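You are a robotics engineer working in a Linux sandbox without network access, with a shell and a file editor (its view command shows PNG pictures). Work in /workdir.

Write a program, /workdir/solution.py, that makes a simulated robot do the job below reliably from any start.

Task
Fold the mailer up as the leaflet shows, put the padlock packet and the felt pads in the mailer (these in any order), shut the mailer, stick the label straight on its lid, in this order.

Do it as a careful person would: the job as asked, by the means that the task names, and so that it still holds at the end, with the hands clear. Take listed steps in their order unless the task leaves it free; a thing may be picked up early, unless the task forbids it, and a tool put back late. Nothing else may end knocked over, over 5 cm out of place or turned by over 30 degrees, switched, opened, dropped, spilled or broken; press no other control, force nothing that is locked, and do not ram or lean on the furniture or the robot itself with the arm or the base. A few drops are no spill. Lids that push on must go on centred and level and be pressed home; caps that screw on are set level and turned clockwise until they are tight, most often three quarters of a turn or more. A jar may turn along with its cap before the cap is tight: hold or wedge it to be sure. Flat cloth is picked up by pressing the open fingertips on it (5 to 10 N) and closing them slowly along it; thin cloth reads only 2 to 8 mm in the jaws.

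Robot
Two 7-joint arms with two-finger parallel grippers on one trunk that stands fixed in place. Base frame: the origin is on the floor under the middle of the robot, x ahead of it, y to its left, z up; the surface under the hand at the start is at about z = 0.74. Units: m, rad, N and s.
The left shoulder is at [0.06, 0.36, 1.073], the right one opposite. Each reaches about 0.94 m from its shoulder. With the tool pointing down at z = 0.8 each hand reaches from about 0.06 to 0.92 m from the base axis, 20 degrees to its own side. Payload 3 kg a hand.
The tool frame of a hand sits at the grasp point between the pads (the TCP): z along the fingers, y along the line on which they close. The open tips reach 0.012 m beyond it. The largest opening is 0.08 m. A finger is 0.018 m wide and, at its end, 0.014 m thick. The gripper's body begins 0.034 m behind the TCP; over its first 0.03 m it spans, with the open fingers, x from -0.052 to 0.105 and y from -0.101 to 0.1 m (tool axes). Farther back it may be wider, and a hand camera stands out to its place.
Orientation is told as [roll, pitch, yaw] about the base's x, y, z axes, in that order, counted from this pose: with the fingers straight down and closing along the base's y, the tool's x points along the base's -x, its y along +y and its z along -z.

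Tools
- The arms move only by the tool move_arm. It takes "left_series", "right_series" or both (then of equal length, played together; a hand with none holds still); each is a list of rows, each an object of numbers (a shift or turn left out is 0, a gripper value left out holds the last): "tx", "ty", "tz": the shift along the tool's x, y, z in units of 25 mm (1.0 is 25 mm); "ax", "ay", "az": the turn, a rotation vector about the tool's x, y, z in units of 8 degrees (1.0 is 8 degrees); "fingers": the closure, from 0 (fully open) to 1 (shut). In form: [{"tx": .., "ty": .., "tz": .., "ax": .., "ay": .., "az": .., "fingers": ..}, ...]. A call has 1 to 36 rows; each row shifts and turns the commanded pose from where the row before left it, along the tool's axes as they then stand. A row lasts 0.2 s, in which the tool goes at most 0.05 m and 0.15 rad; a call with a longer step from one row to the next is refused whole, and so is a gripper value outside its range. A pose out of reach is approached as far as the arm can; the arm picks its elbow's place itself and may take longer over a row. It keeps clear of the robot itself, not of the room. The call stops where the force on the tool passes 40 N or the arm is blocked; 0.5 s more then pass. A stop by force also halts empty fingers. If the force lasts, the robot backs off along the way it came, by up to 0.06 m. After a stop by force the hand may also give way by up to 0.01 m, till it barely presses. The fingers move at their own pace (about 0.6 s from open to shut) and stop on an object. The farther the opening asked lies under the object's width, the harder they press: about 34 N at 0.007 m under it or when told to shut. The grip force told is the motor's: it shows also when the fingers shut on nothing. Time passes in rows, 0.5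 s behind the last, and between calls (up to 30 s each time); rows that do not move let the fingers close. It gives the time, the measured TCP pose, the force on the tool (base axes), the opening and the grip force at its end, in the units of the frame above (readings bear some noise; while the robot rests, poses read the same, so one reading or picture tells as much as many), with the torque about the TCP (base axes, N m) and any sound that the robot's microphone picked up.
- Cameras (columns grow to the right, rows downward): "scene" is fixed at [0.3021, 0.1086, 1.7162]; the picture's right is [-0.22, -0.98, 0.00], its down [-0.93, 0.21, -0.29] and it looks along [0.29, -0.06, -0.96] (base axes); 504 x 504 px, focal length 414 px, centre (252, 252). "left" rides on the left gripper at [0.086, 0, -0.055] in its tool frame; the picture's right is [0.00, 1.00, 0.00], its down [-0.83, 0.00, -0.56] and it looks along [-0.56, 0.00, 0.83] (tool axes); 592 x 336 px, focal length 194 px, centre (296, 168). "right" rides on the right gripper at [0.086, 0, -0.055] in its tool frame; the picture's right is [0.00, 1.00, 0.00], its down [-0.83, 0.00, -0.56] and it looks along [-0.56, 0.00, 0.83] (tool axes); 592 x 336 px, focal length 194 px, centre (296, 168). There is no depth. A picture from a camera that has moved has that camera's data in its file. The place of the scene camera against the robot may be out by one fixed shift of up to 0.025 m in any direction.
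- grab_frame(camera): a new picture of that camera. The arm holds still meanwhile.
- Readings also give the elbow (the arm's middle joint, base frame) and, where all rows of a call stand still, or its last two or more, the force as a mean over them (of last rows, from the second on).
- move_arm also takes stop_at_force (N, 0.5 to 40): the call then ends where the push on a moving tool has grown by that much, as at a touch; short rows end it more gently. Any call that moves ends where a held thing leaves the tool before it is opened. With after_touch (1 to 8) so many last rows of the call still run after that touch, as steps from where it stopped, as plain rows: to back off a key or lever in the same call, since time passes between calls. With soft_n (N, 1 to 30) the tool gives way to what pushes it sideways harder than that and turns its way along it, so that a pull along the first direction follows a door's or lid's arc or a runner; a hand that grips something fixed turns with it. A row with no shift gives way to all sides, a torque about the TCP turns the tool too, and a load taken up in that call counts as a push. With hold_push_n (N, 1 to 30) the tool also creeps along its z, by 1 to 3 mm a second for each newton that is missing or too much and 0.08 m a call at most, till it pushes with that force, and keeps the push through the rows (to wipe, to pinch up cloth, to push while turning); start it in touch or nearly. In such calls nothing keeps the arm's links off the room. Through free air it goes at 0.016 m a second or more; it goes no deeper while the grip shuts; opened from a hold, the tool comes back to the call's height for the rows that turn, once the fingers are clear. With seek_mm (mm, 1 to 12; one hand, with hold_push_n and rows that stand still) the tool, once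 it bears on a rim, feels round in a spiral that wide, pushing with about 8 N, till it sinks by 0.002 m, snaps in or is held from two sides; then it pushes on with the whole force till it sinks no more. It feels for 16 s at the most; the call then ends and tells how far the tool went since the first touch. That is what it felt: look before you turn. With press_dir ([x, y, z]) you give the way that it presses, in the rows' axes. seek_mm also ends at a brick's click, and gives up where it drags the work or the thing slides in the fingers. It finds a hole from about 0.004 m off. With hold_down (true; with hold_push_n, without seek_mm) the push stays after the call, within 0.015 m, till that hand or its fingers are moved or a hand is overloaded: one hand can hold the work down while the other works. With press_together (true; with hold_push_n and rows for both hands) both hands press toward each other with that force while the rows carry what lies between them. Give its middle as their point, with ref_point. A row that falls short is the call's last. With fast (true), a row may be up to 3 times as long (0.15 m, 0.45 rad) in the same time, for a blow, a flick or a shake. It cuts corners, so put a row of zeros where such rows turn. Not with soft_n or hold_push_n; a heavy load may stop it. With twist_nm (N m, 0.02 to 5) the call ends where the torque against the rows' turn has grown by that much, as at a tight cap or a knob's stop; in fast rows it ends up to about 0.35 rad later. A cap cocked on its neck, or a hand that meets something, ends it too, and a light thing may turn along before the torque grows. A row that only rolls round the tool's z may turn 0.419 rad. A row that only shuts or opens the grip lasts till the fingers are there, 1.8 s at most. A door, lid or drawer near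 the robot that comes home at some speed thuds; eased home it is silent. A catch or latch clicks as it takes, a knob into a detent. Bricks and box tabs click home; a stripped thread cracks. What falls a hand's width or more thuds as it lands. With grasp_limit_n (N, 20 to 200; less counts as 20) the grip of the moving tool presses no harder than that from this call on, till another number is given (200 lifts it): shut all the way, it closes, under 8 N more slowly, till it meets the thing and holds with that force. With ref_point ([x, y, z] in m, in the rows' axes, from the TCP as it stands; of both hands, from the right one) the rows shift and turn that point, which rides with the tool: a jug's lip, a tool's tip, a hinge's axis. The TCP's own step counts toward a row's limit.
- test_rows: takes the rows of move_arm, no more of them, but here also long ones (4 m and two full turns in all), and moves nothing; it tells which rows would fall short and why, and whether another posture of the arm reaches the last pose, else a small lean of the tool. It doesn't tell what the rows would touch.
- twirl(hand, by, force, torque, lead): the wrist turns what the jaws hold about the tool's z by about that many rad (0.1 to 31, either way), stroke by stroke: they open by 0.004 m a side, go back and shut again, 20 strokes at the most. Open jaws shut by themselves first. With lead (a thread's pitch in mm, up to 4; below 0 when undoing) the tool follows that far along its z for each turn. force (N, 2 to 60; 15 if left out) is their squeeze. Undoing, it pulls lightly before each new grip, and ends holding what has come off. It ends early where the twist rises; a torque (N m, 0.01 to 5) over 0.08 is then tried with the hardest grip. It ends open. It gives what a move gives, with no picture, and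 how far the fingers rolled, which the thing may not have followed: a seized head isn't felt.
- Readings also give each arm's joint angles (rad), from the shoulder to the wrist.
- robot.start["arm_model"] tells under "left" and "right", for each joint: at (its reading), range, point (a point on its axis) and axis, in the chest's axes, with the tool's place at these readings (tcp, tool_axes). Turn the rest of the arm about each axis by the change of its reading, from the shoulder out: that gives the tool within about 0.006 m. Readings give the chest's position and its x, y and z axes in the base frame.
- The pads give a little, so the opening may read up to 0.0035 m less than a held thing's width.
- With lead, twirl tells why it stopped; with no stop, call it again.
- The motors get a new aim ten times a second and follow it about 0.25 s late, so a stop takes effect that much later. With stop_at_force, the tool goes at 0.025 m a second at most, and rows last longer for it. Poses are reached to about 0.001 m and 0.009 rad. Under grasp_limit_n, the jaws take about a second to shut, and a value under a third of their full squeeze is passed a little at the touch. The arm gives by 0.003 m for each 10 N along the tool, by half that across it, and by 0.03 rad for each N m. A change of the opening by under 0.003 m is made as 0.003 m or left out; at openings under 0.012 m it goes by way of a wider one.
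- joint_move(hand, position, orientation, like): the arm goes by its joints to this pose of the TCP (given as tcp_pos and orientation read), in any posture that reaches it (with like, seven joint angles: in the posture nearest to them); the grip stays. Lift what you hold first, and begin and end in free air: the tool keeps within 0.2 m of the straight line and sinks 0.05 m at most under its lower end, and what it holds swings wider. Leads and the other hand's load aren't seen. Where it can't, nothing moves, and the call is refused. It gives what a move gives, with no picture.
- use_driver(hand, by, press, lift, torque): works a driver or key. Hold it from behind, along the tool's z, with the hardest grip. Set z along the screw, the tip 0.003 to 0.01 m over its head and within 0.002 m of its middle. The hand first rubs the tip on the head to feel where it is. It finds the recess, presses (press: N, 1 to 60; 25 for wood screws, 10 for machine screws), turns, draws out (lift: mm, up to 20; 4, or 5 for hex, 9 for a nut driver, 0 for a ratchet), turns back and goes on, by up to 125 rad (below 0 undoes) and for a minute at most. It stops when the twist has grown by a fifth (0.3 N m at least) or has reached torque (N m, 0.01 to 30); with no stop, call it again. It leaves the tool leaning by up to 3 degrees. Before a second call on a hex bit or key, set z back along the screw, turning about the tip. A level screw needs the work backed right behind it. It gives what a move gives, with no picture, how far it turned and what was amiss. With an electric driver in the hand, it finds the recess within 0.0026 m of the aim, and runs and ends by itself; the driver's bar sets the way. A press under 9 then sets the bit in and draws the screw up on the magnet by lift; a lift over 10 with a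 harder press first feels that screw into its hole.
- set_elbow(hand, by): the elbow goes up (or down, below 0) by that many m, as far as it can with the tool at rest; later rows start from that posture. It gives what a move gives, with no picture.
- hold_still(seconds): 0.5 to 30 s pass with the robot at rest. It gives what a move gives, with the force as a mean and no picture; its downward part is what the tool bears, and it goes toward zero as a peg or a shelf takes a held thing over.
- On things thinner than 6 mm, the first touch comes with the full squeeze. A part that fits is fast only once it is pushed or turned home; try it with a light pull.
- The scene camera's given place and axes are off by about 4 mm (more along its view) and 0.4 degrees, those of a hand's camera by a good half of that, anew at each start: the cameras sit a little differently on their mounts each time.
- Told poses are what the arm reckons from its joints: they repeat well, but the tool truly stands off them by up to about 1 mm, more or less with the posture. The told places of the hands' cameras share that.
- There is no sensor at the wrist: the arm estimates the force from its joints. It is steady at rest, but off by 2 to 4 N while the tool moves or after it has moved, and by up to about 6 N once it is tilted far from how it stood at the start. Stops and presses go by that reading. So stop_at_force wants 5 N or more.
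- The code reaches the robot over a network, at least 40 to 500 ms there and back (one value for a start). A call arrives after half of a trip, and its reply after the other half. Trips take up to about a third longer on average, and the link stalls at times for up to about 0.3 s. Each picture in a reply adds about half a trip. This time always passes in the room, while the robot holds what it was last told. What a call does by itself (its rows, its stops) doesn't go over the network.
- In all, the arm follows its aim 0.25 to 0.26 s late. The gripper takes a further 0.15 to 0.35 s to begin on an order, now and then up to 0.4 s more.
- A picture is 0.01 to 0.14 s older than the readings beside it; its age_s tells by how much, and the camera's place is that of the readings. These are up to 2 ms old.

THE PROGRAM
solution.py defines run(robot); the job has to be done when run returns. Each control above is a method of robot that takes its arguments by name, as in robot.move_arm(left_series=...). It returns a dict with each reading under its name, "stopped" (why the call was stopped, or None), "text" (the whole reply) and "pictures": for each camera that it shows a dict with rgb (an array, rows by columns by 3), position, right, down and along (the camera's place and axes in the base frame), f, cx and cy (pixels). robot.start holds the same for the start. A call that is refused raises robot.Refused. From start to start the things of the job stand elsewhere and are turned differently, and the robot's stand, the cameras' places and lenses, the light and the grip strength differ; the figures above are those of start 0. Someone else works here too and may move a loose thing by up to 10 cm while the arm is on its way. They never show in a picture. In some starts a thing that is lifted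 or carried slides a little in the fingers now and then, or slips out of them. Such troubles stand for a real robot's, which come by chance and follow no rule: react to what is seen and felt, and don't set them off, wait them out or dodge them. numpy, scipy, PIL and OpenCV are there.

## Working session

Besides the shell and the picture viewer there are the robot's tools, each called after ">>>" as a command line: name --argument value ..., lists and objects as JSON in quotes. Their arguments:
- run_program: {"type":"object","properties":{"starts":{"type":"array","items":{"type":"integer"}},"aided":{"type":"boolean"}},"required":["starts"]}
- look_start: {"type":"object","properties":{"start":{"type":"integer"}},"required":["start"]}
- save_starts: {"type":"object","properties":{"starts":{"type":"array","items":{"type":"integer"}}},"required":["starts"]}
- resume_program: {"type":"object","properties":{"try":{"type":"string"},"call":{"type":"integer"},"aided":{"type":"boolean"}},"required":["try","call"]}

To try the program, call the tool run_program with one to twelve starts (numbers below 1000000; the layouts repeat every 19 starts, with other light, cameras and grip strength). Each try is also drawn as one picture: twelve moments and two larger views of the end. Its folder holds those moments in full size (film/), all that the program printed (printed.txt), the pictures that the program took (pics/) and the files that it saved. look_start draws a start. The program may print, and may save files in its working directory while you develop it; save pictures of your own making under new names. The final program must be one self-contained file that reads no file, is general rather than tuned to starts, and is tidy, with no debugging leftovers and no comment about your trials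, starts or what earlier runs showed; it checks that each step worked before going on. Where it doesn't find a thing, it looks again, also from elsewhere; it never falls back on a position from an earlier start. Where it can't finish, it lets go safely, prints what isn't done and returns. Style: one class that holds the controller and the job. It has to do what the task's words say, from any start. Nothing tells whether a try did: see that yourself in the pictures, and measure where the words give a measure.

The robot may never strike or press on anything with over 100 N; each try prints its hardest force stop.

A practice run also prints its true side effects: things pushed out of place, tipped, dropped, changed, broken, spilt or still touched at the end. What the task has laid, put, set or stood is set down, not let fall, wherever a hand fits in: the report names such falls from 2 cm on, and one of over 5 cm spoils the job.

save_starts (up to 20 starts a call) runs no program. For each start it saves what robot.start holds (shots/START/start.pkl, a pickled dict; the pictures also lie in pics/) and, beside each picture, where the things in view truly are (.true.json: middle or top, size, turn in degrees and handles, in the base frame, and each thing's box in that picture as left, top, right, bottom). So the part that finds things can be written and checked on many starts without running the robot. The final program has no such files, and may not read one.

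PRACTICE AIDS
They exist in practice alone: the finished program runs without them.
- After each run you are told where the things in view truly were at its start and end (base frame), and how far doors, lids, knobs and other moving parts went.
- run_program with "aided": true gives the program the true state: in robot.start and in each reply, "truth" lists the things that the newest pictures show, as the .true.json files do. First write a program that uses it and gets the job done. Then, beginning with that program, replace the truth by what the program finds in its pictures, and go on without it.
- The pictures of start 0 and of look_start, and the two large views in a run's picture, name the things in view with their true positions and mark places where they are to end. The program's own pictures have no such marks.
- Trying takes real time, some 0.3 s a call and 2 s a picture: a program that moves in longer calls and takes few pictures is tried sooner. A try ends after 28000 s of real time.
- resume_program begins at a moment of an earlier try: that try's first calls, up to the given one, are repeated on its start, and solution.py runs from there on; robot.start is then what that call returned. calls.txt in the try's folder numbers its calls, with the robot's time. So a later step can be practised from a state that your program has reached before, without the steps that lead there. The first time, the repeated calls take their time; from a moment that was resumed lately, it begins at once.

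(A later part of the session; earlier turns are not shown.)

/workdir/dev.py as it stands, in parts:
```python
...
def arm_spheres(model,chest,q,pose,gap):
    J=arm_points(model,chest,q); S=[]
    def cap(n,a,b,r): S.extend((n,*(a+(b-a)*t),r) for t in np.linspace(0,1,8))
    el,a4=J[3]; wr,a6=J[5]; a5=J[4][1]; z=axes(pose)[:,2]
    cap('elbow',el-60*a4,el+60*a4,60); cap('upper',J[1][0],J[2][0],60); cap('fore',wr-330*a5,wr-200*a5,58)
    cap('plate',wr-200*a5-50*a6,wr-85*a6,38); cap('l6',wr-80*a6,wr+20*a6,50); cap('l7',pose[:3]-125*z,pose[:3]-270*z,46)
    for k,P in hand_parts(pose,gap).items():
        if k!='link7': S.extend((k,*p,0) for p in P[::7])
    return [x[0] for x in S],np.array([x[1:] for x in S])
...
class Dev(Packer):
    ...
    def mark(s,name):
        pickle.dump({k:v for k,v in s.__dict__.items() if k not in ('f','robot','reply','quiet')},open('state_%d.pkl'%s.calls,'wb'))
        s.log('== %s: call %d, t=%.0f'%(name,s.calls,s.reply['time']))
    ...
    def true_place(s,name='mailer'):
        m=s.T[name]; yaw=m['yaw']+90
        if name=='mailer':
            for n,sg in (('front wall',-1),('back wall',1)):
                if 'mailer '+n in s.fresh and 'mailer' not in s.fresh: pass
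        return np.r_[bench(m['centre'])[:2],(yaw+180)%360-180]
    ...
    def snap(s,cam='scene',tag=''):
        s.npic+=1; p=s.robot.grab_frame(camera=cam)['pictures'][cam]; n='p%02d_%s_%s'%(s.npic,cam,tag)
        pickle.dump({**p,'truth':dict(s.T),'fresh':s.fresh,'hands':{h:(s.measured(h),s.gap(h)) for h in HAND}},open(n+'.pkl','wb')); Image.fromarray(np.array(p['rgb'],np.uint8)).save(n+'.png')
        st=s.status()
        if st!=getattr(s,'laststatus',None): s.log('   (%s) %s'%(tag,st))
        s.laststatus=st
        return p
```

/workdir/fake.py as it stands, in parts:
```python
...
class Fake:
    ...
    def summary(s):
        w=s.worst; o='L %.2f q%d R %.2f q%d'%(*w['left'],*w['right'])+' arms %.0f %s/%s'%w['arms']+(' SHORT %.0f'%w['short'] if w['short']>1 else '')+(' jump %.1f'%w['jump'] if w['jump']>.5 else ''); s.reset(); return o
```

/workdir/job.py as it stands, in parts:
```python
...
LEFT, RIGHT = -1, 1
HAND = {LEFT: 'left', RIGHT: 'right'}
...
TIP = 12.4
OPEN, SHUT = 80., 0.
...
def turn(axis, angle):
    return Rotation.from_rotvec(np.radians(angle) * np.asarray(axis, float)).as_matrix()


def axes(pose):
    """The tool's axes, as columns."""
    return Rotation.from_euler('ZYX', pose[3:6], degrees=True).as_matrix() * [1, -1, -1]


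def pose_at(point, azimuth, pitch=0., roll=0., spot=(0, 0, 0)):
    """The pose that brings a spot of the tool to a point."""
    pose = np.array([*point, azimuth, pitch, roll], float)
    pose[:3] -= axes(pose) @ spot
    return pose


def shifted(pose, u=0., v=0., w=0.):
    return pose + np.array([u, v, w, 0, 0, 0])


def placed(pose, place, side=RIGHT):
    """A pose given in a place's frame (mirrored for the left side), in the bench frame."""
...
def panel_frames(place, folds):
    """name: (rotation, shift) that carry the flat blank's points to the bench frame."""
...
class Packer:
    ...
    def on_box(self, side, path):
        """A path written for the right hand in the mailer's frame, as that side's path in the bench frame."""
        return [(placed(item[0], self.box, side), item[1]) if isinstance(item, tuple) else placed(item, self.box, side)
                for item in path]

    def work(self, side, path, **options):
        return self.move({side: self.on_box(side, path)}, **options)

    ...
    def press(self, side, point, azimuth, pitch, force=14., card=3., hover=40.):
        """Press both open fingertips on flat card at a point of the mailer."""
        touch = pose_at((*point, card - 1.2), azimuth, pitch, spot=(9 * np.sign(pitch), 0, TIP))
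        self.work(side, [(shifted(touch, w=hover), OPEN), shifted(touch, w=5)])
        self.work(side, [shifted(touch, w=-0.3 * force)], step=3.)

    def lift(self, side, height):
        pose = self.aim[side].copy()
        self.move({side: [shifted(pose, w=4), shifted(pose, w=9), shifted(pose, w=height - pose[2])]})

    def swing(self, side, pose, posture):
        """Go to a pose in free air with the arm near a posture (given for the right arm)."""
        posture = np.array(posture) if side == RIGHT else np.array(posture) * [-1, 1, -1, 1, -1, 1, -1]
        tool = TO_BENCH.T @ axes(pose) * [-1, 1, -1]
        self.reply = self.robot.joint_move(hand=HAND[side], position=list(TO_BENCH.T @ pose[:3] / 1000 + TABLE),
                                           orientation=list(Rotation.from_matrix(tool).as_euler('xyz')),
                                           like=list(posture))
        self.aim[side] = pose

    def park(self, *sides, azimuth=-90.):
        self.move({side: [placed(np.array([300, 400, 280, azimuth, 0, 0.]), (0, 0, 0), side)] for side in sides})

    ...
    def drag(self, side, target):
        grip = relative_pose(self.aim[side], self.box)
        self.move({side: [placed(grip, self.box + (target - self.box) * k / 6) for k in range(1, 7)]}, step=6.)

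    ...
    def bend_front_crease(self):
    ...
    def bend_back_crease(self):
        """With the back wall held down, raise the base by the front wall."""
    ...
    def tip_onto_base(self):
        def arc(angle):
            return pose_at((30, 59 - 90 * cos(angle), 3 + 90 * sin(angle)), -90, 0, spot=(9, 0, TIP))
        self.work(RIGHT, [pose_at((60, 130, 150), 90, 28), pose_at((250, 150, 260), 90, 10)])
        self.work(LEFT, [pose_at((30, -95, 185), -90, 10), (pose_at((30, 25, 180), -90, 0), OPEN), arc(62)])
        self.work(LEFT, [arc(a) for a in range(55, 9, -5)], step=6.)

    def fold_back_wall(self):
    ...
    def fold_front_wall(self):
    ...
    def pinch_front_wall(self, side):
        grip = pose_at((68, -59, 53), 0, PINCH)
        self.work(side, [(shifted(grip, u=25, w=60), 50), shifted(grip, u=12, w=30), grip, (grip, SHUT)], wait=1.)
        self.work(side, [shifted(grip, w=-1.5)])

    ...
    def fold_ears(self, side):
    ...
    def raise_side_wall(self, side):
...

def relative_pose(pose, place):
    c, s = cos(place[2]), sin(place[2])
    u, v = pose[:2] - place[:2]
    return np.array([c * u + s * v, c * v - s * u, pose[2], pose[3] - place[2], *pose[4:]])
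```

```bash
cd /workdir; cat >> fake.py <<'E'
import sys
class Dry(Packer):
    verbose=True
    def move(s,paths,**kw):
        ok=super().move(paths,**kw)
        if s.verbose: print('  ',sys._getframe(2 if sys._getframe(1).f_code.co_name=='work' else 1).f_lineno,s.robot.summary(),*[HAND[h][0]+str(s.robot.q[HAND[h]].round(2)) for h in paths])
        return ok
E
sed -i 's/^PINCH = .*/PINCH = 12./' job.py; cat > t1.py <<'E'
from fake import *
np.set_printoptions(precision=2,suppress=True,linewidth=160)
for side,box in ((RIGHT,(0,400,0)),(LEFT,(0,400,0))):
    f=Fake(); c=Dry(f); c.box=np.array(box,float)
    c.park(LEFT,RIGHT)
    c.swing(side,placed(np.array([280,430,200,-90,0,0.]),(0,0,0),side),[1.38,-0.75,-1.24,2.7,-0.9,0.97,0.86])
    c.pinch_front_wall(-side); c.fold_ears(side); c.raise_side_wall(side)
E
time python3 t1.py; grep -n "self.work\|self.move" job.py | tail -20 | cut -c1-150
```

```text
   203 L 0.27 q4 R 0.27 q4 arms 240 plate/body l[ 0.13 -0.58  0.04  2.77  0.03  0.95  0.15] r[ 0.13 -0.58  0.04  2.77  0.03  0.95  0.15]
   272 L 0.11 q4 R 0.34 q4 arms 185 l6/body l[ 0.99  0.27 -0.05  2.64  1.18  0.15 -1.79]
   273 L 0.40 q4 R 0.34 q4 arms 183 l6/body l[ 0.98  0.28 -0.04  2.64  1.19  0.14 -1.8 ]
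   288 L 0.40 q4 R 0.29 q4 arms 127 plate/body r[ 2.07 -1.23 -2.07  2.45 -1.49  0.49 -0.41]
   289 L 0.40 q4 R 0.43 q1 arms 2 plate/body r[ 2.43 -1.18 -1.91  2.44 -1.75  1.01  1.32]
   290 L 0.40 q4 R 0.42 q4 arms 2 plate/body r[ 2.12 -1.08 -1.79  2.61 -1.68  0.88  0.81]
   292 L 0.40 q4 R 0.40 q4 arms 43 plate/body r[ 2.1  -1.09 -1.91  2.54 -1.75  0.97  1.52]
   293 L 0.40 q4 R 0.42 q7 arms 56 block/body r[ 2.32 -1.14 -1.9   2.45 -1.73  1.04  1.64]
   294 L 0.40 q4 R 0.42 q7 arms 58 block/body r[ 2.15 -1.09 -1.9   2.56 -1.77  0.99  1.6 ]
   296 L 0.40 q4 R 0.19 q4 arms 42 plate/body r[ 2.05 -1.04 -1.87  2.8  -1.66  0.97  1.65]
   297 L 0.40 q4 R 0.25 q4 arms 19 plate/body r[ 2.27 -1.11 -1.89  2.57 -1.57  1.02  1.63]
   298 L 0.40 q4 R 0.35 q4 arms 29 plate/body r[ 1.98 -1.03 -1.7   2.69 -1.43  1.03  1.45]
   317 L 0.40 q4 R 0.15 q4 arms 69 plate/body l[ 0.86  0.25  0.03  2.62  1.64  0.22 -2.3 ] r[ 1.32 -1.26 -1.78  2.85 -1.38  0.86 -0.71]
   319 L 0.42 q4 R 0.23 q4 arms 174 plate/block r[ 1.58 -1.32 -1.98  2.76 -1.64  0.77 -0.49]
   320 L 0.39 q4 R 0.25 q4 arms 156 plate/block l[ 0.95  0.28 -0.01  2.64  1.18  0.14 -1.79] r[ 1.59 -1.34 -1.9   2.78 -1.57  0.78 -0.46]
   322 L 0.40 q4 R 0.25 q4 arms 81 plate/body r[ 1.88 -1.34 -1.75  2.71 -1.56  0.85 -0.17]
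   323 L 0.40 q4 R 0.36 q4 arms 27 plate/body r[ 2.18 -1.26 -1.73  2.58 -1.54  1.    0.01]
   324 L 0.40 q4 R 0.46 q2 arms 12 plate/body r[ 2.29 -1.26 -1.83  2.52 -1.6   1.    0.06]
   325 L 0.40 q4 R 0.29 q4 arms 15 plate/body r[ 1.8  -1.29 -1.67  2.74 -1.47  0.93 -0.22]
   203 L 0.27 q4 R 0.27 q4 arms 240 plate/body l[ 0.13 -0.58  0.04  2.77  0.03  0.95  0.15] r[ 0.13 -0.58  0.04  2.77  0.03  0.95  0.15]
   272 L 0.35 q4 R 0.11 q4 arms 191 elbow/elbow r[ 0.99  0.27 -0.05  2.64  1.18  0.15 -1.79]
   273 L 0.35 q4 R 0.40 q4 arms 190 elbow/elbow r[ 0.99  0.28 -0.04  2.64  1.19  0.14 -1.8 ]
   288 L 0.29 q4 R 0.40 q4 arms 142 elbow/fore l[-1.75 -0.61  2.23  2.46  1.7   0.88 -2.49]
   289 L 0.48 q4 R 0.40 q4 arms -29 l6/l6 l[-1.4  -0.62  2.34  2.44  1.34  0.34 -0.66]
   290 L 0.41 q4 R 0.40 q4 arms -9 l6/l6 l[-1.41 -0.33  2.24  2.63  1.3   0.25 -1.19]
   292 L 0.36 q4 R 0.40 q4 arms 39 l6/l6 l[-1.59 -0.6   2.3   2.53  1.41  0.31 -0.55]
   293 L 0.48 q4 R 0.40 q4 arms 17 l6/l7 l[-1.47 -0.65  2.3   2.46  1.28  0.34 -0.28]
   294 L 0.48 q4 R 0.40 q4 arms 22 l6/l6 l[-1.52 -0.58  2.32  2.56  1.4   0.28 -0.48]
   296 L 0.12 q4 R 0.40 q4 arms 45 l6/l6 l[-1.43 -0.31  2.37  2.83  1.19  0.23 -0.22]
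   297 L 0.22 q4 R 0.40 q4 arms 4 l6/l6 l[-1.45 -0.46  2.33  2.62  1.06  0.38 -0.09]
   298 L 0.25 q4 R 0.40 q4 arms 13 l6/l6 l[-1.16 -0.24  1.86  2.78  0.68  0.37  0.06]
   317 L 0.10 q4 R 0.40 q4 arms 88 l6/l6 r[ 0.86  0.25  0.03  2.62  1.64  0.22 -2.3 ] l[-0.24 -0.11  0.47  2.88  1.12  0.53 -2.37]
   319 L 0.20 q4 R 0.42 q4 arms 195 plate/block l[-0.16  0.17  0.57  2.77  1.42  0.33 -2.56]
   320 L 0.24 q4 R 0.39 q4 arms 168 fore/block r[ 0.96  0.28 -0.01  2.64  1.18  0.14 -1.79] l[-0.15  0.04  0.6   2.79  1.38  0.43 -2.43]
   322 L 0.24 q4 R 0.40 q4 arms 70 fore/block l[-0.04 -0.01  0.72  2.74  1.23  0.36 -2.04]
   323 L 0.32 q4 R 0.40 q4 arms 32 plate/block l[ 0.14  0.13  0.61  2.7   0.44  0.2  -1.26]
   324 L 0.35 q4 R 0.40 q4 arms 34 plate/block l[ 0.29  0.27  0.44  2.66  0.16  0.13 -1.02]
   325 L 0.25 q4 R 0.40 q4 arms 33 plate/block l[-0.2  -0.13  0.84  2.79  1.06  0.43 -1.91]
267:        self.work(LEFT, [arc(a) for a in range(135, 156, 5)], wait=6.)
268:        self.work(LEFT, [arc(a) for a in range(140, 69, -10)] + [shifted(arc(70), v=-15, w=40)])
272:        self.work(side, [(shifted(grip, u=25, w=60), 50), shifted(grip, u=12, w=30), grip, (grip, SHUT)], wait=1.)
273:        self.work(side, [shifted(grip, w=-1.5)])
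288:        self.work(side, [(shifted(start, u=70, w=70), 60), shifted(start, u=45, w=10), start])
289:        self.work(side, [fork(a) for a in range(-10, 111, 15)], wait=2.)
290:        self.work(side, [fork(80), shifted(fork(60), u=10, w=50)])
292:        self.work(side, [(shifted(start, u=15, v=-15, w=50), OPEN), shifted(start, u=25, v=-15), start])
293:        self.work(side, [self.on_ear(1, a, 10) for a in range(60, 166, 15)], wait=4.)
294:        self.work(side, [self.on_ear(1, a, 10) for a in range(140, 79, -20)])
296:        self.work(side, [shifted(self.on_ear(1, 80, 10), v=-20, w=50), shifted(start, w=50), start])
297:        self.work(side, [self.on_ear(-1, a, 0) for a in range(-10, 156, 15)], wait=4.)
298:        self.work(side, [self.on_ear(-1, a, 0) for a in range(140, 79, -20)]
317:        self.move({holder: self.on_box(holder, [self.tilt(holder, grip, a) for a in (3, 6, 9)]),
319:        self.work(side, [shifted(arc(18), u=40), arc(18), arc(27)])
320:        self.move({holder: self.on_box(holder, [self.tilt(holder, grip, a) for a in (6, 3, 0)] + [shifted(grip, w=-1.5)]),
322:        self.work(side, [arc(a) for a in range(55, 91, 7)])
323:        self.work(side, [over(a) for a in range(10, 51, 10)])
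324:        self.work(side, [over(a) for a in range(60, 101, 10)], wait=3.)
325:        self.work(side, [over(a) for a in range(80, 19, -20)] + [shifted(over(20), u=50, w=20)])
real	0m4.510s
user	0m4.110s
sys	0m0.589s
```

```bash
cd /workdir; python3 - <<'E'
s=open('job.py').read()
s=s.replace("        posture = np.array(posture) if side == RIGHT else np.array(posture) * [-1, 1, -1, 1, -1, 1, -1]\n","").replace(" (given for the right arm)","")
open('job.py','w').write(s)
from kin import *
for k in ('range','axis','at'): print(k,np.round(MODEL['right'][k],2).tolist())
E
cat > t1.py <<'E'
from fake import *
import job
np.set_printoptions(precision=2,suppress=True,linewidth=160)
for job.PINCH in (12,22):
 for side in (RIGHT,LEFT):
  for box in ((0,410,0),(60,370,0),(-60,370,0)):
    like=[1.38,-0.75,-1.24,2.7,-0.9,0.97,0.86]
    f=Fake(); c=Packer(f); c.box=np.array(box,float)
    c.park(LEFT,RIGHT)
    for s in HAND: c.swing(s,placed(np.array([280,430,200,-90,0,0.]),(0,0,0),s),like)
    c.pinch_front_wall(-side); a=f.summary(); c.fold_ears(side); b=f.summary(); c.raise_side_wall(side)
    print(box,a,'|',b,'|',f.summary(),f.q[HAND[-side]])
E
time python3 t1.py
```

```text
range [[-2.86, 2.86], [-1.73, 1.73], [-2.86, 2.86], [0.1, 3.04], [-2.86, 2.86], [-0.58, 3.12], [-3.65, 2.08]]
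axis [[0.0, 0.0, 1.0], [-0.16, 0.99, 0.0], [0.1, 0.02, 0.99], [-0.26, 0.97, 0.01], [0.86, 0.24, -0.44], [-0.26, 0.96, -0.0], [0.0, -0.0, -1.0]]
at [0.16, 0.11, 0.1, 1.93, -0.01, 1.11, 0.27]
(0, 410, 0) L 0.26 q4 R 0.27 q4 arms 175 fore/body | L 0.42 q1 R 0.21 q4 arms -37 fore/body | L 0.42 q1 R 0.18 q4 arms 10 fore/f+ [ 2.45 -0.87 -2.03  2.58 -1.53  0.55  0.14]
(60, 370, 0) L 0.15 q1 R 0.27 q4 arms 170 fore/body | L 0.15 q1 R 0.01 q4 arms -26 fore/body | L 0.15 q1 R 0.03 q4 arms 31 fore/f+ [ 2.72 -0.8  -2.08  2.53 -1.5   0.49  0.33]
(-60, 370, 0) L 0.13 q4 R 0.27 q4 arms 210 fore/body | L 0.27 q4 R 0.24 q7 arms -35 fore/body | L 0.25 q4 R 0.13 q4 arms 13 fore/f+ [ 2.21 -0.83 -1.99  2.76 -1.66  0.54  0.15]
(0, 410, 0) L 0.27 q4 R 0.26 q4 arms 175 fore/body | L 0.21 q4 R 0.42 q1 arms -55 fore/body | L 0.18 q4 R 0.42 q1 arms -68 fore/l7 [ 2.45 -0.87 -2.03  2.58 -1.53  0.55  0.14]
(60, 370, 0) L 0.27 q4 R 0.13 q4 arms 240 plate/body | L 0.24 q7 R 0.27 q4 arms -56 fore/body | L 0.13 q4 R 0.25 q4 arms -98 fore/l7 [ 2.21 -0.83 -1.99  2.77 -1.66  0.54  0.16]
(-60, 370, 0) L 0.27 q4 R 0.15 q1 arms 150 fore/body | L 0.01 q4 R 0.15 q1 arms -55 fore/body | L 0.03 q4 R 0.15 q1 arms -67 fore/l7 [ 2.72 -0.8  -2.08  2.53 -1.5   0.49  0.33]
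(0, 410, 0) L 0.23 q4 R 0.27 q4 arms 212 fore/body | L 0.45 q4 R 0.21 q4 arms -14 fore/body | L 0.44 q4 R 0.18 q4 arms 36 fore/f+ [ 2.38 -0.95 -2.08  2.59 -1.71  0.41  0.18]
(60, 370, 0) L 0.22 q4 R 0.27 q4 arms 197 fore/body | L 0.22 q1 R 0.01 q4 arms -4 fore/body | L 0.21 q1 R 0.03 q4 arms 54 fore/f+ [ 2.66 -0.87 -2.13  2.53 -1.78  0.35  0.47]
(-60, 370, 0) L 0.10 q4 R 0.27 q4 arms 232 fore/body | L 0.27 q4 R 0.24 q7 arms -20 fore/body | L 0.27 q4 R 0.13 q4 arms 27 fore/f+ [ 2.12 -0.95 -2.06  2.77 -1.85  0.44  0.15]
(0, 410, 0) L 0.27 q4 R 0.23 q4 arms 190 fore/body | L 0.21 q4 R 0.45 q4 arms -55 fore/f- | L 0.18 q4 R 0.44 q4 arms -69 fore/l7 [ 2.38 -0.95 -2.08  2.59 -1.71  0.41  0.18]
(60, 370, 0) L 0.27 q4 R 0.10 q4 arms 240 plate/body | L 0.24 q7 R 0.27 q4 arms -57 fore/f+ | L 0.13 q4 R 0.26 q4 arms -100 fore/l7 [ 2.11 -0.95 -2.06  2.77 -1.85  0.44  0.15]
(-60, 370, 0) L 0.27 q4 R 0.22 q4 arms 162 fore/body | L 0.01 q4 R 0.22 q1 arms -56 fore/body | L 0.03 q4 R 0.21 q1 arms -68 fore/l7 [ 2.66 -0.87 -2.13  2.53 -1.78  0.35  0.47]
real	0m25.142s
user	0m21.856s
sys	0m3.484s
```

```bash
cd /workdir; python3 - <<'E'
s=open('dev.py').read()
s=s.replace("a5=J[4][1]; z=","a5=J[4][1]*np.sign(J[4][1]@(wr-el)); z=")
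open('dev.py','w').write(s)
E
time python3 t1.py; cat > t2.py <<'E'
from fake import *
import job
np.set_printoptions(precision=2,suppress=True,linewidth=160)
job.PINCH=22
f=Fake(); c=Dry(f); c.box=np.array([30,485,-1.]); c.verbose=False
c.move({LEFT:[np.array([-300,400,280,-90,0,0.])],RIGHT:[np.array([300,400,280,90,0,0.])]})
c.press(RIGHT,(0,20),90,28,force=10); t=np.array([60,403,0.]); c.drag(RIGHT,t); c.box=np.array([52,416,-3.]); c.verbose=True
c.press(RIGHT,(30,15),90,28,force=14,hover=6); c.bend_front_crease(); c.lift(RIGHT,25); c.press(RIGHT,(45,95),90,28,force=14,hover=6); c.bend_back_crease(); c.tip_onto_base()
c.press(LEFT,(30,-40),-90,26,force=15,hover=12); c.fold_back_wall(); c.fold_front_wall(); c.lift(RIGHT,30)
c.move({LEFT:c.on_box(LEFT,[pose_at((60,-110,140),-70,20),pose_at((93,-59,130),0,22)]),RIGHT:c.on_box(RIGHT,[pose_at((230,10,60),90,0),pose_at((300,10,150),0,10)])})
c.pinch_front_wall(LEFT); c.fold_ears(RIGHT)
E
python3 t2.py
```

```text
(0, 410, 0) L 0.26 q4 R 0.27 q4 arms 238 block/body | L 0.42 q1 R 0.21 q4 arms 2 block/body | L 0.42 q1 R 0.18 q4 arms 46 block/block [ 2.45 -0.87 -2.03  2.58 -1.53  0.55  0.14]
(60, 370, 0) L 0.15 q1 R 0.27 q4 arms 196 body/body | L 0.15 q1 R 0.01 q4 arms 2 block/body | L 0.15 q1 R 0.03 q4 arms 46 block/block [ 2.72 -0.8  -2.08  2.53 -1.5   0.49  0.33]
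(-60, 370, 0) L 0.13 q4 R 0.27 q4 arms 247 body/body | L 0.27 q4 R 0.24 q7 arms 2 block/body | L 0.25 q4 R 0.13 q4 arms 46 block/block [ 2.21 -0.83 -1.99  2.76 -1.66  0.54  0.15]
(0, 410, 0) L 0.27 q4 R 0.26 q4 arms 239 body/block | L 0.21 q4 R 0.42 q1 arms 4 body/block | L 0.18 q4 R 0.42 q1 arms 46 block/block [ 2.45 -0.87 -2.03  2.58 -1.53  0.55  0.14]
(60, 370, 0) L 0.27 q4 R 0.13 q4 arms 247 body/body | L 0.24 q7 R 0.27 q4 arms 4 body/block | L 0.13 q4 R 0.25 q4 arms 46 block/block [ 2.21 -0.83 -1.99  2.77 -1.66  0.54  0.16]
(-60, 370, 0) L 0.27 q4 R 0.15 q1 arms 198 body/body | L 0.01 q4 R 0.15 q1 arms 4 body/block | L 0.03 q4 R 0.15 q1 arms 46 block/block [ 2.72 -0.8  -2.08  2.53 -1.5   0.49  0.33]
(0, 410, 0) L 0.23 q4 R 0.27 q4 arms 247 body/body | L 0.45 q4 R 0.21 q4 arms 8 block/body | L 0.44 q4 R 0.18 q4 arms 54 block/block [ 2.38 -0.95 -2.08  2.59 -1.71  0.41  0.18]
(60, 370, 0) L 0.22 q4 R 0.27 q4 arms 211 block/body | L 0.22 q1 R 0.01 q4 arms 8 block/body | L 0.21 q1 R 0.03 q4 arms 54 block/block [ 2.66 -0.87 -2.13  2.53 -1.78  0.35  0.47]
(-60, 370, 0) L 0.10 q4 R 0.27 q4 arms 247 body/body | L 0.27 q4 R 0.24 q7 arms 8 block/body | L 0.27 q4 R 0.13 q4 arms 54 block/block [ 2.12 -0.95 -2.06  2.77 -1.85  0.44  0.15]
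(0, 410, 0) L 0.27 q4 R 0.23 q4 arms 247 body/body | L 0.21 q4 R 0.45 q4 arms 10 body/block | L 0.18 q4 R 0.44 q4 arms 54 block/block [ 2.38 -0.95 -2.08  2.59 -1.71  0.41  0.18]
(60, 370, 0) L 0.27 q4 R 0.10 q4 arms 247 body/body | L 0.24 q7 R 0.27 q4 arms 10 body/block | L 0.13 q4 R 0.26 q4 arms 54 block/block [ 2.11 -0.95 -2.06  2.77 -1.85  0.44  0.15]
(-60, 370, 0) L 0.27 q4 R 0.22 q4 arms 213 body/block | L 0.01 q4 R 0.22 q1 arms 10 body/block | L 0.03 q4 R 0.21 q1 arms 54 block/block [ 2.66 -0.87 -2.13  2.53 -1.78  0.35  0.47]
   186 L 0.27 q4 R 0.27 q4 arms 217 body/l6 r[ 0.59  0.54 -0.02  2.19  0.38  0.86 -2.83]
   187 L 0.27 q4 R 0.81 q7 arms 252 body/l6 r[ 0.58  0.56 -0.01  2.18  0.39  0.84 -2.84]
   221 L 0.08 q4 R 0.81 q7 arms 69 f-/block jump 0.7 l[-1.09 -0.65  2.19  2.62 -0.28 -0.1   1.49]
   223 L 0.38 q4 R 0.81 q7 arms 75 block/block l[-0.99 -0.7   2.23  2.66 -0.22 -0.13  1.57]
   191 L 0.38 q4 R 0.81 q7 arms 97 block/block r[ 0.59  0.53 -0.02  2.19  0.38  0.86 -2.83]
   186 L 0.38 q4 R 0.78 q7 arms 124 block/block r[ 0.52  0.65 -0.06  1.96  0.33  0.99 -2.87]
   187 L 0.38 q4 R 0.77 q7 arms 179 block/block r[ 0.52  0.67 -0.06  1.95  0.33  0.98 -2.88]
   231 L 0.35 q4 R 0.77 q7 arms 131 f-/block l[-0.81 -0.79  1.93  2.68 -0.21 -0.13  1.51]
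   232 L 0.36 q4 R 0.77 q7 arms 31 body/l6 l[-1.13 -0.69  1.94  2.5  -0.32 -0.1   1.34]
   233 L 0.30 q4 R 0.77 q7 arms 51 body/l6 l[-0.67 -0.78  1.9   2.74 -0.17 -0.09  1.55]
   238 L 0.30 q4 R 0.63 q7 arms 168 f-/block r[ 0.37  0.02 -0.28  2.2   0.04  1.09 -3.02]
   239 L 0.31 q4 R 0.63 q7 arms 128 body/body l[-0.07  0.57  0.83  2.2  -0.71  0.65  1.22]
   240 L 0.67 q7 R 0.63 q7 arms 163 body/body l[ 0.07  0.65  0.68  2.27 -0.88  0.51  1.41]
   186 L 0.02 q7 R 0.63 q7 arms 215 l7/body SHORT 54 l[ 0.41  0.43  0.35  2.34 -1.49  0.4   2.06]
   187 L 0.02 q7 R 0.63 q7 arms 228 body/body SHORT 60 l[ 0.41  0.45  0.35  2.33 -1.5   0.4   2.06]
   247 L 0.02 q7 R 0.64 q2 arms 110 l7/elbow r[ 0.38  1.08 -0.11  0.95  0.27  1.61 -2.85]
   248 L 0.02 q7 R 0.69 q2 arms 11 block/body r[ 0.56  0.47 -0.05  2.14  0.37  1.07 -2.85]
   250 L 0.02 q7 R 0.78 q4 arms 2 body/block r[ 0.6   0.45 -0.04  2.25  0.38  0.89 -2.84]
   251 L 0.02 q7 R 0.78 q7 arms 3 block/body r[ 0.42  0.77 -0.07  1.5   0.33  1.62 -2.85]
   191 L 0.02 q7 R 0.79 q7 arms 122 block/f- SHORT 57 l[ 0.41  0.41  0.35  2.36 -1.49  0.4   2.06]
   256 L 0.03 q7 R 0.26 q4 arms 45 body/l6 jump 0.9 r[ 0.58  0.37 -0.1   2.65  0.27  0.13 -2.87] l[ 0.99  0.18  0.05  2.57 -1.01  0.35  1.94]
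   260 L 0.14 q7 R 0.39 q4 arms 41 body/l6 r[ 0.56  0.41 -0.07  2.63  0.28  0.1  -2.88]
   264 L 0.03 q7 R 0.40 q4 arms 32 body/l6 jump 0.6 l[ 2.03  0.7  -0.98  2.46 -0.8  -0.    2.  ]
   265 L 0.09 q7 R 0.40 q4 arms 23 body/block l[ 1.91  0.76 -0.94  2.39 -0.8  -0.04  1.97]
   266 L 0.11 q7 R 0.40 q4 arms 15 block/body l[ 1.86  0.82 -0.91  2.34 -0.79 -0.08  1.97]
   267 L 0.07 q7 R 0.40 q4 arms 17 block/body l[ 2.19  0.54 -1.08  2.53 -0.82  0.12  1.99]
   191 L 0.09 q7 R 0.38 q4 arms 34 body/l6 r[ 0.6   0.34 -0.12  2.66  0.26  0.16 -2.86]
   10 L 0.18 q7 R 0.16 q4 arms 61 body/l6 jump 1.1 l[-0.78  0.51  1.28  2.7  -0.8   0.19 -0.41] r[ 0.36 -0.23 -0.41  2.88  0.18  0.48 -1.71]
   271 L 0.35 q4 R 0.16 q4 arms 308 block/block l[-0.09  0.54  0.62  2.57 -0.93 -0.06 -0.25]
   272 L 0.47 q4 R 0.16 q4 arms 309 block/block l[-0.08  0.55  0.6   2.57 -0.93 -0.07 -0.25]
   287 L 0.47 q4 R 0.20 q4 arms 173 block/block r[ 0.73  0.39 -0.38  2.49  1.52  0.61 -2.55]
   288 L 0.47 q4 R 0.46 q4 arms 8 block/body r[ 1.2   0.42 -0.38  2.55  1.06  0.08 -0.58]
   289 L 0.47 q4 R 0.31 q4 arms 25 block/body r[ 0.97  0.16 -0.28  2.73  1.05  0.07 -1.1 ]
   291 L 0.47 q4 R 0.25 q4 arms 81 block/body r[ 0.85  0.38 -0.31  2.63  1.04  0.01 -0.42]
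   292 L 0.47 q4 R 0.38 q4 arms 62 block/body r[ 1.15  0.44 -0.46  2.57  0.93  0.08 -0.14]
   293 L 0.47 q4 R 0.38 q4 arms 66 block/body r[ 0.92  0.37 -0.3   2.66  1.06 -0.01 -0.36]
   295 L 0.47 q4 R 0.04 q4 arms 102 block/body jump 0.9 r[ 1.23  0.2  -0.45  2.91  1.06  0.1  -0.22]
   296 L 0.47 q4 R 0.14 q4 arms 52 block/body r[ 1.32  0.33 -0.58  2.71  0.85  0.23 -0.02]
   297 L 0.47 q4 R 0.16 q4 arms 60 block/body jump 0.6 r[ 1.69  0.02 -1.27  2.87  0.06  0.26  0.41]
real	0m24.924s
user	0m21.468s
sys	0m3.646s
```

```bash
cd /workdir; sed -i 's/^PINCH = .*/PINCH = 20./' job.py; python3 - <<'E'
s=open('/workdir/job.py').read()
s=s.replace("PINCH = 20.","PINCH = 20.\nELBOW_OUT = (1.38, -0.75, -1.24, 2.7, -0.9, 0.97, 0.86)")
s=s.replace("""

def relative_pose(""","""
    def roll_inner_wall(self, side):
        def fingers(inner, height, opening):
            return pose_at((inner, -8, height), -90, 0, spot=(0, opening / 2, TIP)), opening
        self.work(side, [fingers(175, 135, OPEN), fingers(150, 100, OPEN)])
        self.work(side, [fingers(110, 100, OPEN), fingers(80, 92, OPEN), fingers(58, 78, OPEN)], step=10.)
        self.work(side, [fingers(48, 64, OPEN), fingers(46, 55, 70)], step=5.)
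        self.work(side, [fingers(48, 45, 56), fingers(52, 35, 50)], step=5.)
        self.work(side, [fingers(60, 25, 42)], step=5.)
        self.work(side, [fingers(75, 24, 26)], step=5.)
        self.work(side, [fingers(90, 24, 8)], step=5., wait=1.)
        self.work(side, [fingers(75, 24, 40), fingers(75, 90, 40)])


def relative_pose(""")
open('/workdir/job.py','w').write(s)
E
cat > solution.py <<'E'
import sys; sys.path.insert(0,'/workdir')
from dev import *
def run(robot):
    c=Dev(robot,resume=('022_start14',55))
    a=c.aim[LEFT]; c.move({LEFT:[(a,50),(a,50),(a,50),shifted(a,u=-25,w=60),shifted(a,u=-80,w=100)],RIGHT:[shifted(c.aim[RIGHT],u=40,v=30,w=100)]})
    for s in HAND: c.swing(s,placed(np.array([280,430,200,-90,0,0.]),(0,0,0),s),ELBOW_OUT)
    c.snap(); c.box=c.true_place()
    c.pinch_front_wall(LEFT); c.snap()
    c.mark('pinched')
    c.raise_side_wall(RIGHT); c.snap()
    c.mark('raised')
    c.roll_inner_wall(RIGHT); c.snap(); c.snap('right'); c.snap('left')
    c.mark('rolled')
E
```

```text
(no output)
```

>>> resume_program --try "022_start14" --call 55 --aided true

```text
start 14: the program ran to its end; ended at 202 s after 26 calls; force stops 0; side effects: order front is still touched; picture: runs/024_start14/film.png
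truly, at the start (base frame, m): mailer middle [0.485, -0.03, 0.741], turned -91.0 degrees; padlock packet middle [0.571, 0.37, 0.765], turned -161.0 degrees; mailer inside top [0.489, -0.03, 0.743], turned -91.0 degrees; felt pads middle [0.598, 0.274, 0.763], turned -170.0 degrees; address label middle [0.606, -0.434, 0.815], turned -88.0 degrees; mailer left inner wall middle [0.49, 0.169, 0.741], turned to 0.0 degrees (shut 90.0, open 0.0); mailer left wall top middle [0.489, 0.135, 0.741], turned to 0.0 degrees (shut 90.0, open 0.0); order board middle [0.585, 0.322, 0.747], turned -165.0 degrees; mailer left outer wall middle [0.488, 0.1, 0.741], turned to -0.0 degrees (shut 90.0, open 0.0); mailer left back ear middle [0.577, 0.089, 0.741], turned to 0.0 degrees (shut 90.0, open 0.0); mailer right lid wing middle [0.662, -0.145, 0.741], turned to 0.0 degrees (shut 90.0, open 0.0); mailer right back ear middle [0.571, -0.153, 0.741], turned to 0.0 degrees (shut 90.0, open 0.0); mailer right wall top middle [0.481, -0.195, 0.741], turned to 0.0 degrees (shut 90.0, open 0.0); mailer right inner wall middle [0.48, -0.229, 0.741], turned to 0.0 degrees (shut 90.0, open 0.0); mailer left front ear middle [0.399, 0.093, 0.741], turned to -0.0 degrees (shut 90.0, open 0.0); mailer left lid wing middle [0.668, 0.076, 0.741], turned to 0.0 degrees (shut 90.0, open 0.0)
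truly, at the end (base frame, m): mailer middle [0.418, -0.045, 0.741], turned -94.0 degrees; padlock packet middle [0.571, 0.37, 0.765], turned -161.0 degrees; mailer inside top [0.422, -0.045, 0.743], turned -94.0 degrees; felt pads middle [0.598, 0.274, 0.763], turned -170.0 degrees; address label middle [0.606, -0.434, 0.815], turned -88.0 degrees; mailer right inner wall middle [0.41, -0.16, 0.816], turned to 63.1 degrees (shut 90.0, open 0.0); mailer left front ear middle [0.363, 0.08, 0.772], turned to -11.6 degrees (shut 90.0, open 0.0); mailer right wall top middle [0.408, -0.183, 0.794], turned to 28.0 degrees (shut 90.0, open 0.0); mailer front wall middle [0.36, -0.04, 0.773], turned to 89.9 degrees (shut 90.0, open 0.0); mailer right front ear middle [0.379, -0.137, 0.772], turned to 89.6 degrees (shut 90.0, open 0.0); mailer right outer wall middle [0.409, -0.163, 0.766], turned to 50.6 degrees (shut 90.0, open 0.0); mailer right back ear middle [0.453, -0.144, 0.778], turned to 87.3 degrees (shut 90.0, open 0.0); mailer left outer wall middle [0.428, 0.085, 0.742], turned to 0.3 degrees (shut 90.0, open 0.0); mailer right lid wing middle [0.515, -0.163, 0.852], turned to 0.1 degrees (shut 90.0, open 0.0); mailer left wall top middle [0.431, 0.12, 0.742], turned to 0.8 degrees (shut 90.0, open 0.0); mailer back wall middle [0.486, -0.05, 0.772], turned to 74.5 degrees (shut 90.0, open 0.0)
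truly, parts that move: mailer left inner wall turns from 90 (shut) to 0 (open) degrees: 0 at the start, 0 to 0 on the way, -0 at the end; mailer left wall top turns from 90 (shut) to 0 (open) degrees: 0 at the start, 0 to 0.8 on the way, 0.8 at the end; mailer left outer wall turns from 90 (shut) to 0 (open) degrees: -0 at the start, -0 to 6.7 on the way, 0.3 at the end; mailer left back ear turns from 90 (shut) to 0 (open) degrees: 0 at the start, -9.9 to 0 on the way, -7.4 at the end; mailer right lid wing turns from 90 (shut) to 0 (open) degrees: 0 at the start, 0 to 0.1 on the way, 0.1 at the end; mailer right back ear turns from 90 (shut) to 0 (open) degrees: 0 at the start, -9.9 to 155 on the way, 87.3 at the end; mailer right wall top turns from 90 (shut) to 0 (open) degrees: 0 at the start, -0.2 to 42.5 on the way, 28 at the end; mailer right inner wall turns from 90 (shut) to 0 (open) degrees: 0 at the start, 0 to 111.4 on the way, 63.1 at the end
```

```bash
cd /workdir; ./show 3 0.9
```

```text
/workdir/runs/024_start14/
143.7 5 L[-69 -58 52] g50.0 R[185 -13 125] ARMS 38 l6/l6 LIM r q6=-0.57 | right hand out of reach, approached as far as the arm can: row 2 (row 2: joint 5, 6 at its end (1 is at the shoulder); short by 0.02 m and 0.0 rad)
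        lBE=-10 rBE=89 lFE=-13 rFE=90 BW=72 FW=86 ~LID=-15 box[-2 1 1|0] t0
   () ~lBE=-10 rBE=89 ~lFE=-13 rFE=90 ~BW=72 ~FW=86 LID=-15 box[-2 1 1|0] t0
161.1 272 L[-68 -59 53] g2.8 {f+/FW 0, f-/FW 0}
        lBE=-10 rBE=89 lFE=-13 rFE=90 BW=72 FW=90 LID=-15 box[0 0 2|0] t0
162.1 273 L[-68 -59 53] F[-4 -1 2] g2.8 {f+/FW 0, f-/FW 0}
        lBE=-10 rBE=89 lFE=-13 rFE=90 BW=72 FW=90 LID=-15 box[0 0 1|0] t0
== pinched: call 62, t=162
168.8 317 L[-76 -59 58] g2.8 R[271 -22 110] LIM r q4=2.91
        lOW=7 lBE=-8 ~rBE=89 lFE=-12 rFE=90 BW=72 FW=91 LID=-15 box[-2 -0 18|0] t8
170.5 319 R[218 -22 60] {f+/rIW 1, f-/rIW 1}
        lOW=2 lBE=-7 rBE=89 rWT=12 rIW=11 lFE=-12 rFE=90 rOW=12 BW=72 FW=89 ~LID=-15 box[-9 -1 6|0] t2
172.1 320 L[-69 -58 53] e[-1 1 2|1] F[-5 2 1] g2.8 {f+/FW 0, f-/FW 0} R[193 -22 94] F[4 2 0] {f+/rIW 0, f-/rIW 0}
        lBE=-7 rBE=89 rWT=14 rIW=13 lFE=-12 rFE=90 rOW=34 BW=72 FW=90 ~LID=-15 box[-1 1 1|0] t0
174.0 322 R[113 -22 127] {f+/rIW 0, f-/rIW 0}
        lBE=-7 rBE=89 rWT=8 rIW=7 lFE=-12 rFE=90 rOW=83 BW=72 FW=90 ~LID=-15 box[-1 1 1|0] t0
175.7 323 R[72 -22 106] F[5 2 2] {f+/rIW 0, f-/rIW 0}
        lBE=-7 rBE=94 rWT=39 rIW=13 lFE=-12 rFE=90 rOW=90 BW=72 FW=90 ~LID=-15 box[-1 -0 2|0] t0
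180.4 324 R[59 -22 72] F[2 4 7] {f+/rIW 0, f-/rIW 0}
        lBE=-7 rBE=95 rWT=42 rIW=74 lFE=-12 rFE=94 rOW=90 BW=72 FW=90 ~LID=-15 box[-1 -0 1|0] t0
182.4 325 R[142 -22 137]
        lBE=-7 rBE=89 rWT=28 rIW=40 lFE=-12 rFE=90 rOW=50 BW=72 FW=90 ~LID=-15 box[-1 -0 2|0] t0
== raised: call 70, t=182
186.5 330 R[190 -7 113]
189.6 331 R[98 -8 90] {f+/rIW 0} ARMS 41 block/body
        lBE=-7 rBE=89 rWT=38 rIW=50 lFE=-12 rFE=90 rOW=85 BW=72 FW=90 ~LID=-15 box[-1 -0 1|0] t0
191.7 332 R[82 -8 67] F[1 0 4] g70.0 {f+/rIW 0} ARMS 24 block/body
        lBE=-7 rBE=98 rWT=40 rIW=69 lFE=-12 rFE=90 rOW=90 BW=72 FW=90 ~LID=-15 box[-1 -0 1|0] t0
193.8 333 R[77 -7 49] e[-0 1 2|0] F[1 1 6] g50.0 {f+/rIW 0} ARMS 16 block/body
        lBE=-7 rBE=92 rWT=36 rIW=94 lFE=-12 rFE=90 rOW=90 BW=73 FW=90 ~LID=-15 box[-1 -0 1|0] t0
195.1 334 R[79 -8 44] e[-2 1 7|1] F[-3 -2 24] g42.8 {f+/rIW 0, f-/rOW 0, f-/rWT 1} ARMS 18 block/body
        lBE=-7 rBE=89 rWT=32 rIW=105 lFE=-12 rFE=90 rOW=89 BW=73 FW=90 ~LID=-15 box[0 0 1|0] t0
196.7 335 R[82 -7 43] e[-6 1 6|1] F[-14 0 16] g40.0 {f+/rIW 0, f-/rOW 0, f-/rWT 0} ARMS 19 block/body
        lBE=-7 rBE=89 rWT=30 rIW=110 lFE=-12 rFE=90 rOW=89 BW=74 FW=89 ~LID=-15 box[2 0 1|0] t0
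199.3 336 R[86 -8 42] e[-8 0 5|1] F[-20 -1 12] g37.4 {f+/rIW 0, f-/rOW 0, f-/rWT 1} ARMS 21 block/body
        lBE=-7 rBE=89 rWT=31 rIW=111 lFE=-12 rFE=90 rOW=89 BW=74 FW=89 ~LID=-15 box[5 -1 1|-1] t0
200.9 337 R[95 -8 103] g40.2 ARMS 45 block/body
        lBE=-7 rBE=87 rWT=28 rIW=63 lFE=-12 rFE=90 rOW=51 BW=74 FW=90 ~LID=-15 box[0 -1 1|0] t0
   () ~lBE=-7 rBE=87 rWT=28 rIW=63 lFE=-12 rFE=90 rOW=51 BW=74 FW=90 ~LID=-15 box[0 -1 1|0] t0
== rolled: call 81, t=201
```

View /workdir/v/a.png

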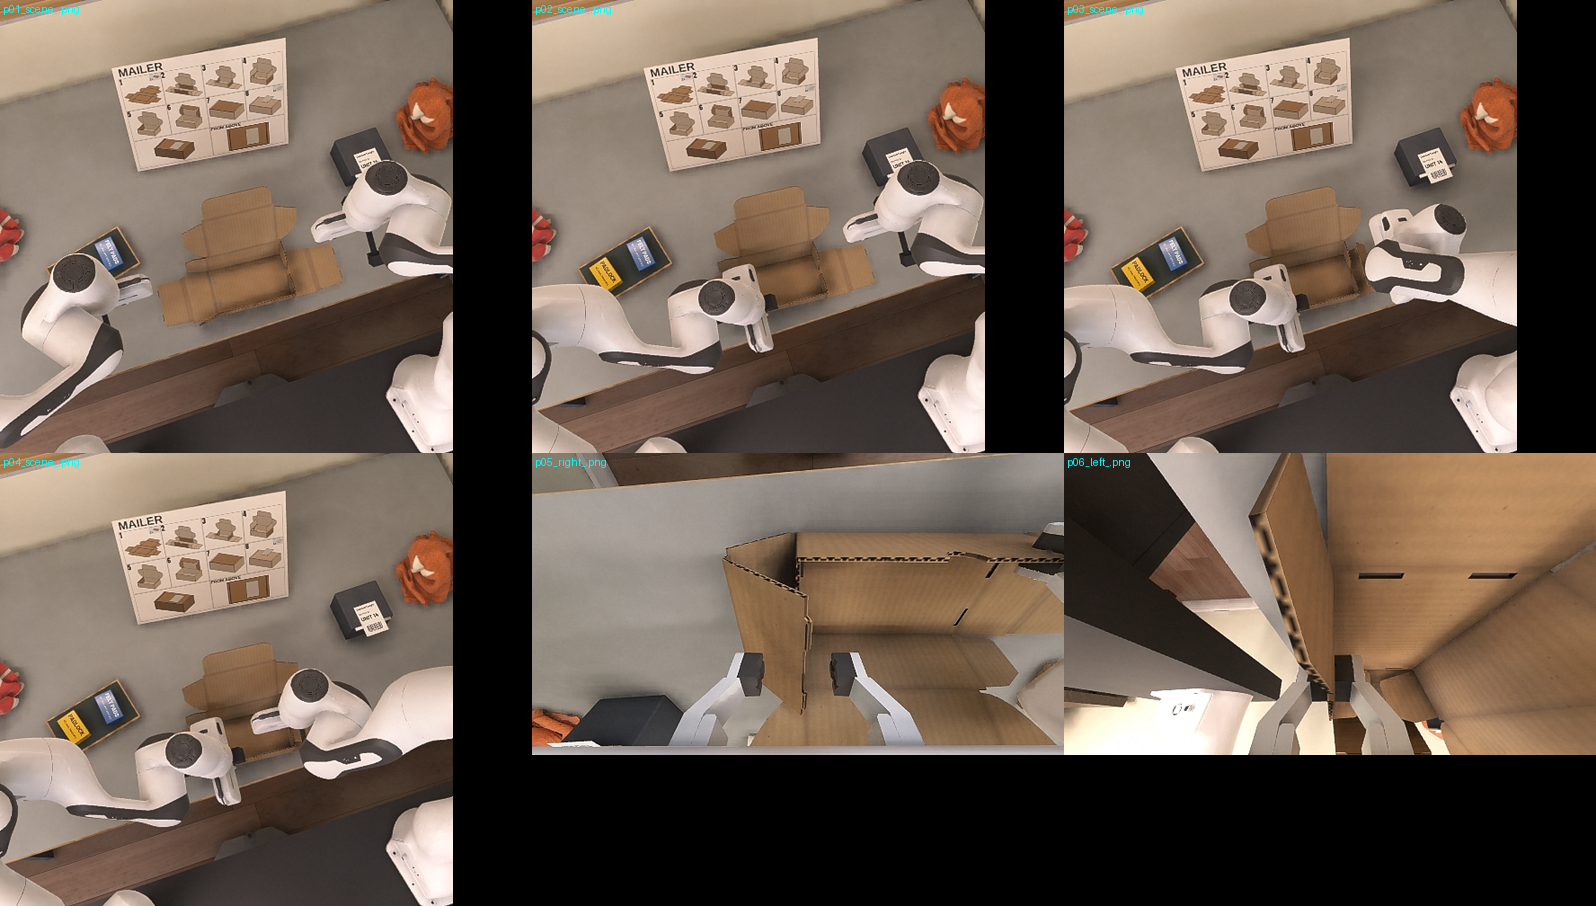

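```bash
cd /workdir; python3 - <<'E'
s=open('/workdir/job.py').read()
s=s.replace("""    def roll_inner_wall(""","""    def release(self, side, opening=50.):
        \"\"\"Open the fingers and draw back along them.\"\"\"
        pose = self.aim[side]
        self.move({side: [(pose, opening)] * 4 + [shifted(pose, *(-60 * axes(pose)[:, 2]))]})

    @staticmethod
    def on_flap(wall, lid, flap=0.):
        \"\"\"A grip on the end of the tuck flap, for given folds.\"\"\"
        tool, shift = panel_frames((0, 0, 0), {'back wall': wall, 'lid': lid, 'tuck flap': flap})['tuck flap']
        lean = turn((1, 0, 0), wall + lid + flap - 90) @ turn((0, 1, 0), 15)
        return np.r_[tool @ (45, 275, 1.5) + shift, Rotation.from_matrix(lean).as_euler('ZYX', degrees=True)]

    def hold_back_wall_up(self, side, wall, lid):
        grip = self.on_flap(wall, lid)
        self.work(side, [(pose_at((130, -20, 270), 0, 15), OPEN), shifted(grip, *(-60 * axes(grip)[:, 2])), grip,
                         (grip, SHUT)], wait=1.)
        self.work(side, [self.on_flap(wall + (91 - wall) * k, lid + 3 * k, 2 * k) for k in (0.25, 0.5, 0.75, 1)])

    def roll_inner_wall(""")
open('/workdir/job.py','w').write(s)
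E
cat > solution.py <<'E'
import sys; sys.path.insert(0,'/workdir')
from dev import *
def run(robot):
    c=Dev(robot,resume=('024_start14',70))
    c.release(LEFT)
    c.hold_back_wall_up(LEFT,72,-15); c.snap()
    c.mark('flap')
    c.roll_inner_wall(RIGHT); c.snap(); c.snap('right')
    c.release(LEFT,80); c.snap()
    c.mark('rolled')
E
```

```text
(no output)
```

>>> resume_program --try "024_start14" --call 70 --aided true

```text
start 14: the program ran to its end; ended at 215 s after 16 calls; force stops 0; side effects: none; picture: runs/025_start14/film.png
truly, at the start (base frame, m): mailer middle [0.485, -0.03, 0.741], turned -91.0 degrees; padlock packet middle [0.571, 0.37, 0.765], turned -161.0 degrees; mailer inside top [0.489, -0.03, 0.743], turned -91.0 degrees; felt pads middle [0.598, 0.274, 0.763], turned -170.0 degrees; address label middle [0.606, -0.434, 0.815], turned -88.0 degrees; mailer left inner wall middle [0.49, 0.169, 0.741], turned to 0.0 degrees (shut 90.0, open 0.0); mailer left wall top middle [0.489, 0.135, 0.741], turned to 0.0 degrees (shut 90.0, open 0.0); order board middle [0.585, 0.322, 0.747], turned -165.0 degrees; mailer left outer wall middle [0.488, 0.1, 0.741], turned to -0.0 degrees (shut 90.0, open 0.0); mailer left back ear middle [0.577, 0.089, 0.741], turned to 0.0 degrees (shut 90.0, open 0.0); mailer right lid wing middle [0.662, -0.145, 0.741], turned to 0.0 degrees (shut 90.0, open 0.0); mailer right back ear middle [0.571, -0.153, 0.741], turned to 0.0 degrees (shut 90.0, open 0.0); mailer right wall top middle [0.481, -0.195, 0.741], turned to 0.0 degrees (shut 90.0, open 0.0); mailer right inner wall middle [0.48, -0.229, 0.741], turned to 0.0 degrees (shut 90.0, open 0.0); mailer left front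 ear middle [0.399, 0.093, 0.741], turned to -0.0 degrees (shut 90.0, open 0.0); mailer left lid wing middle [0.668, 0.076, 0.741], turned to 0.0 degrees (shut 90.0, open 0.0)
truly, at the end (base frame, m): mailer middle [0.417, -0.046, 0.741], turned -93.0 degrees; mailer inside top [0.421, -0.047, 0.743], turned -93.0 degrees; felt pads middle [0.598, 0.274, 0.763], turned -170.0 degrees; address label middle [0.606, -0.434, 0.815], turned -88.0 degrees; mailer right inner wall middle [0.411, -0.159, 0.814], turned to 64.2 degrees (shut 90.0, open 0.0); mailer right wall top middle [0.409, -0.185, 0.794], turned to 32.4 degrees (shut 90.0, open 0.0); mailer right front ear middle [0.377, -0.14, 0.773], turned to 88.6 degrees (shut 90.0, open 0.0); mailer right outer wall middle [0.41, -0.164, 0.766], turned to 50.9 degrees (shut 90.0, open 0.0); mailer right back ear middle [0.449, -0.144, 0.775], turned to 88.9 degrees (shut 90.0, open 0.0); mailer tuck flap middle [0.539, -0.054, 0.936], turned to 1.4 degrees (shut 90.0, open 0.0); mailer right lid wing middle [0.501, -0.162, 0.858], turned to 0.1 degrees (shut 90.0, open 0.0); mailer front wall middle [0.356, -0.043, 0.773], turned to 85.9 degrees (shut 90.0, open 0.0); mailer lid middle [0.508, -0.052, 0.857], turned to -13.0 degrees (shut 90.0, open 0.0); mailer back wall middle [0.481, -0.05, 0.773], turned to 80.9 degrees (shut 90.0, open 0.0); mailer left lid wing middle [0.515, 0.058, 0.858], turned to 0.0 degrees (shut 90.0, open 0.0); mailer left front ear middle [0.358, 0.078, 0.771], turned to -11.6 degrees (shut 90.0, open 0.0)
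truly, parts that move: mailer left inner wall turns from 90 (shut) to 0 (open) degrees: 0 at the start, 0 to 0.5 on the way, 0.5 at the end; mailer left wall top turns from 90 (shut) to 0 (open) degrees: 0 at the start, 0 to 0 on the way, 0 at the end; mailer left outer wall turns from 90 (shut) to 0 (open) degrees: -0 at the start, -0 to 6.7 on the way, 0.5 at the end; mailer left back ear turns from 90 (shut) to 0 (open) degrees: 0 at the start, -9.8 to 0 on the way, -7.4 at the end; mailer right lid wing turns from 90 (shut) to 0 (open) degrees: 0 at the start, 0 to 0.1 on the way, 0.1 at the end; mailer right back ear turns from 90 (shut) to 0 (open) degrees: 0 at the start, 0 to 95.1 on the way, 88.9 at the end; mailer right wall top turns from 90 (shut) to 0 (open) degrees: 0 at the start, -0.1 to 60.1 on the way, 32.4 at the end; mailer right inner wall turns from 90 (shut) to 0 (open) degrees: 0 at the start, 0 to 119.5 on the way, 64.2 at the end
```

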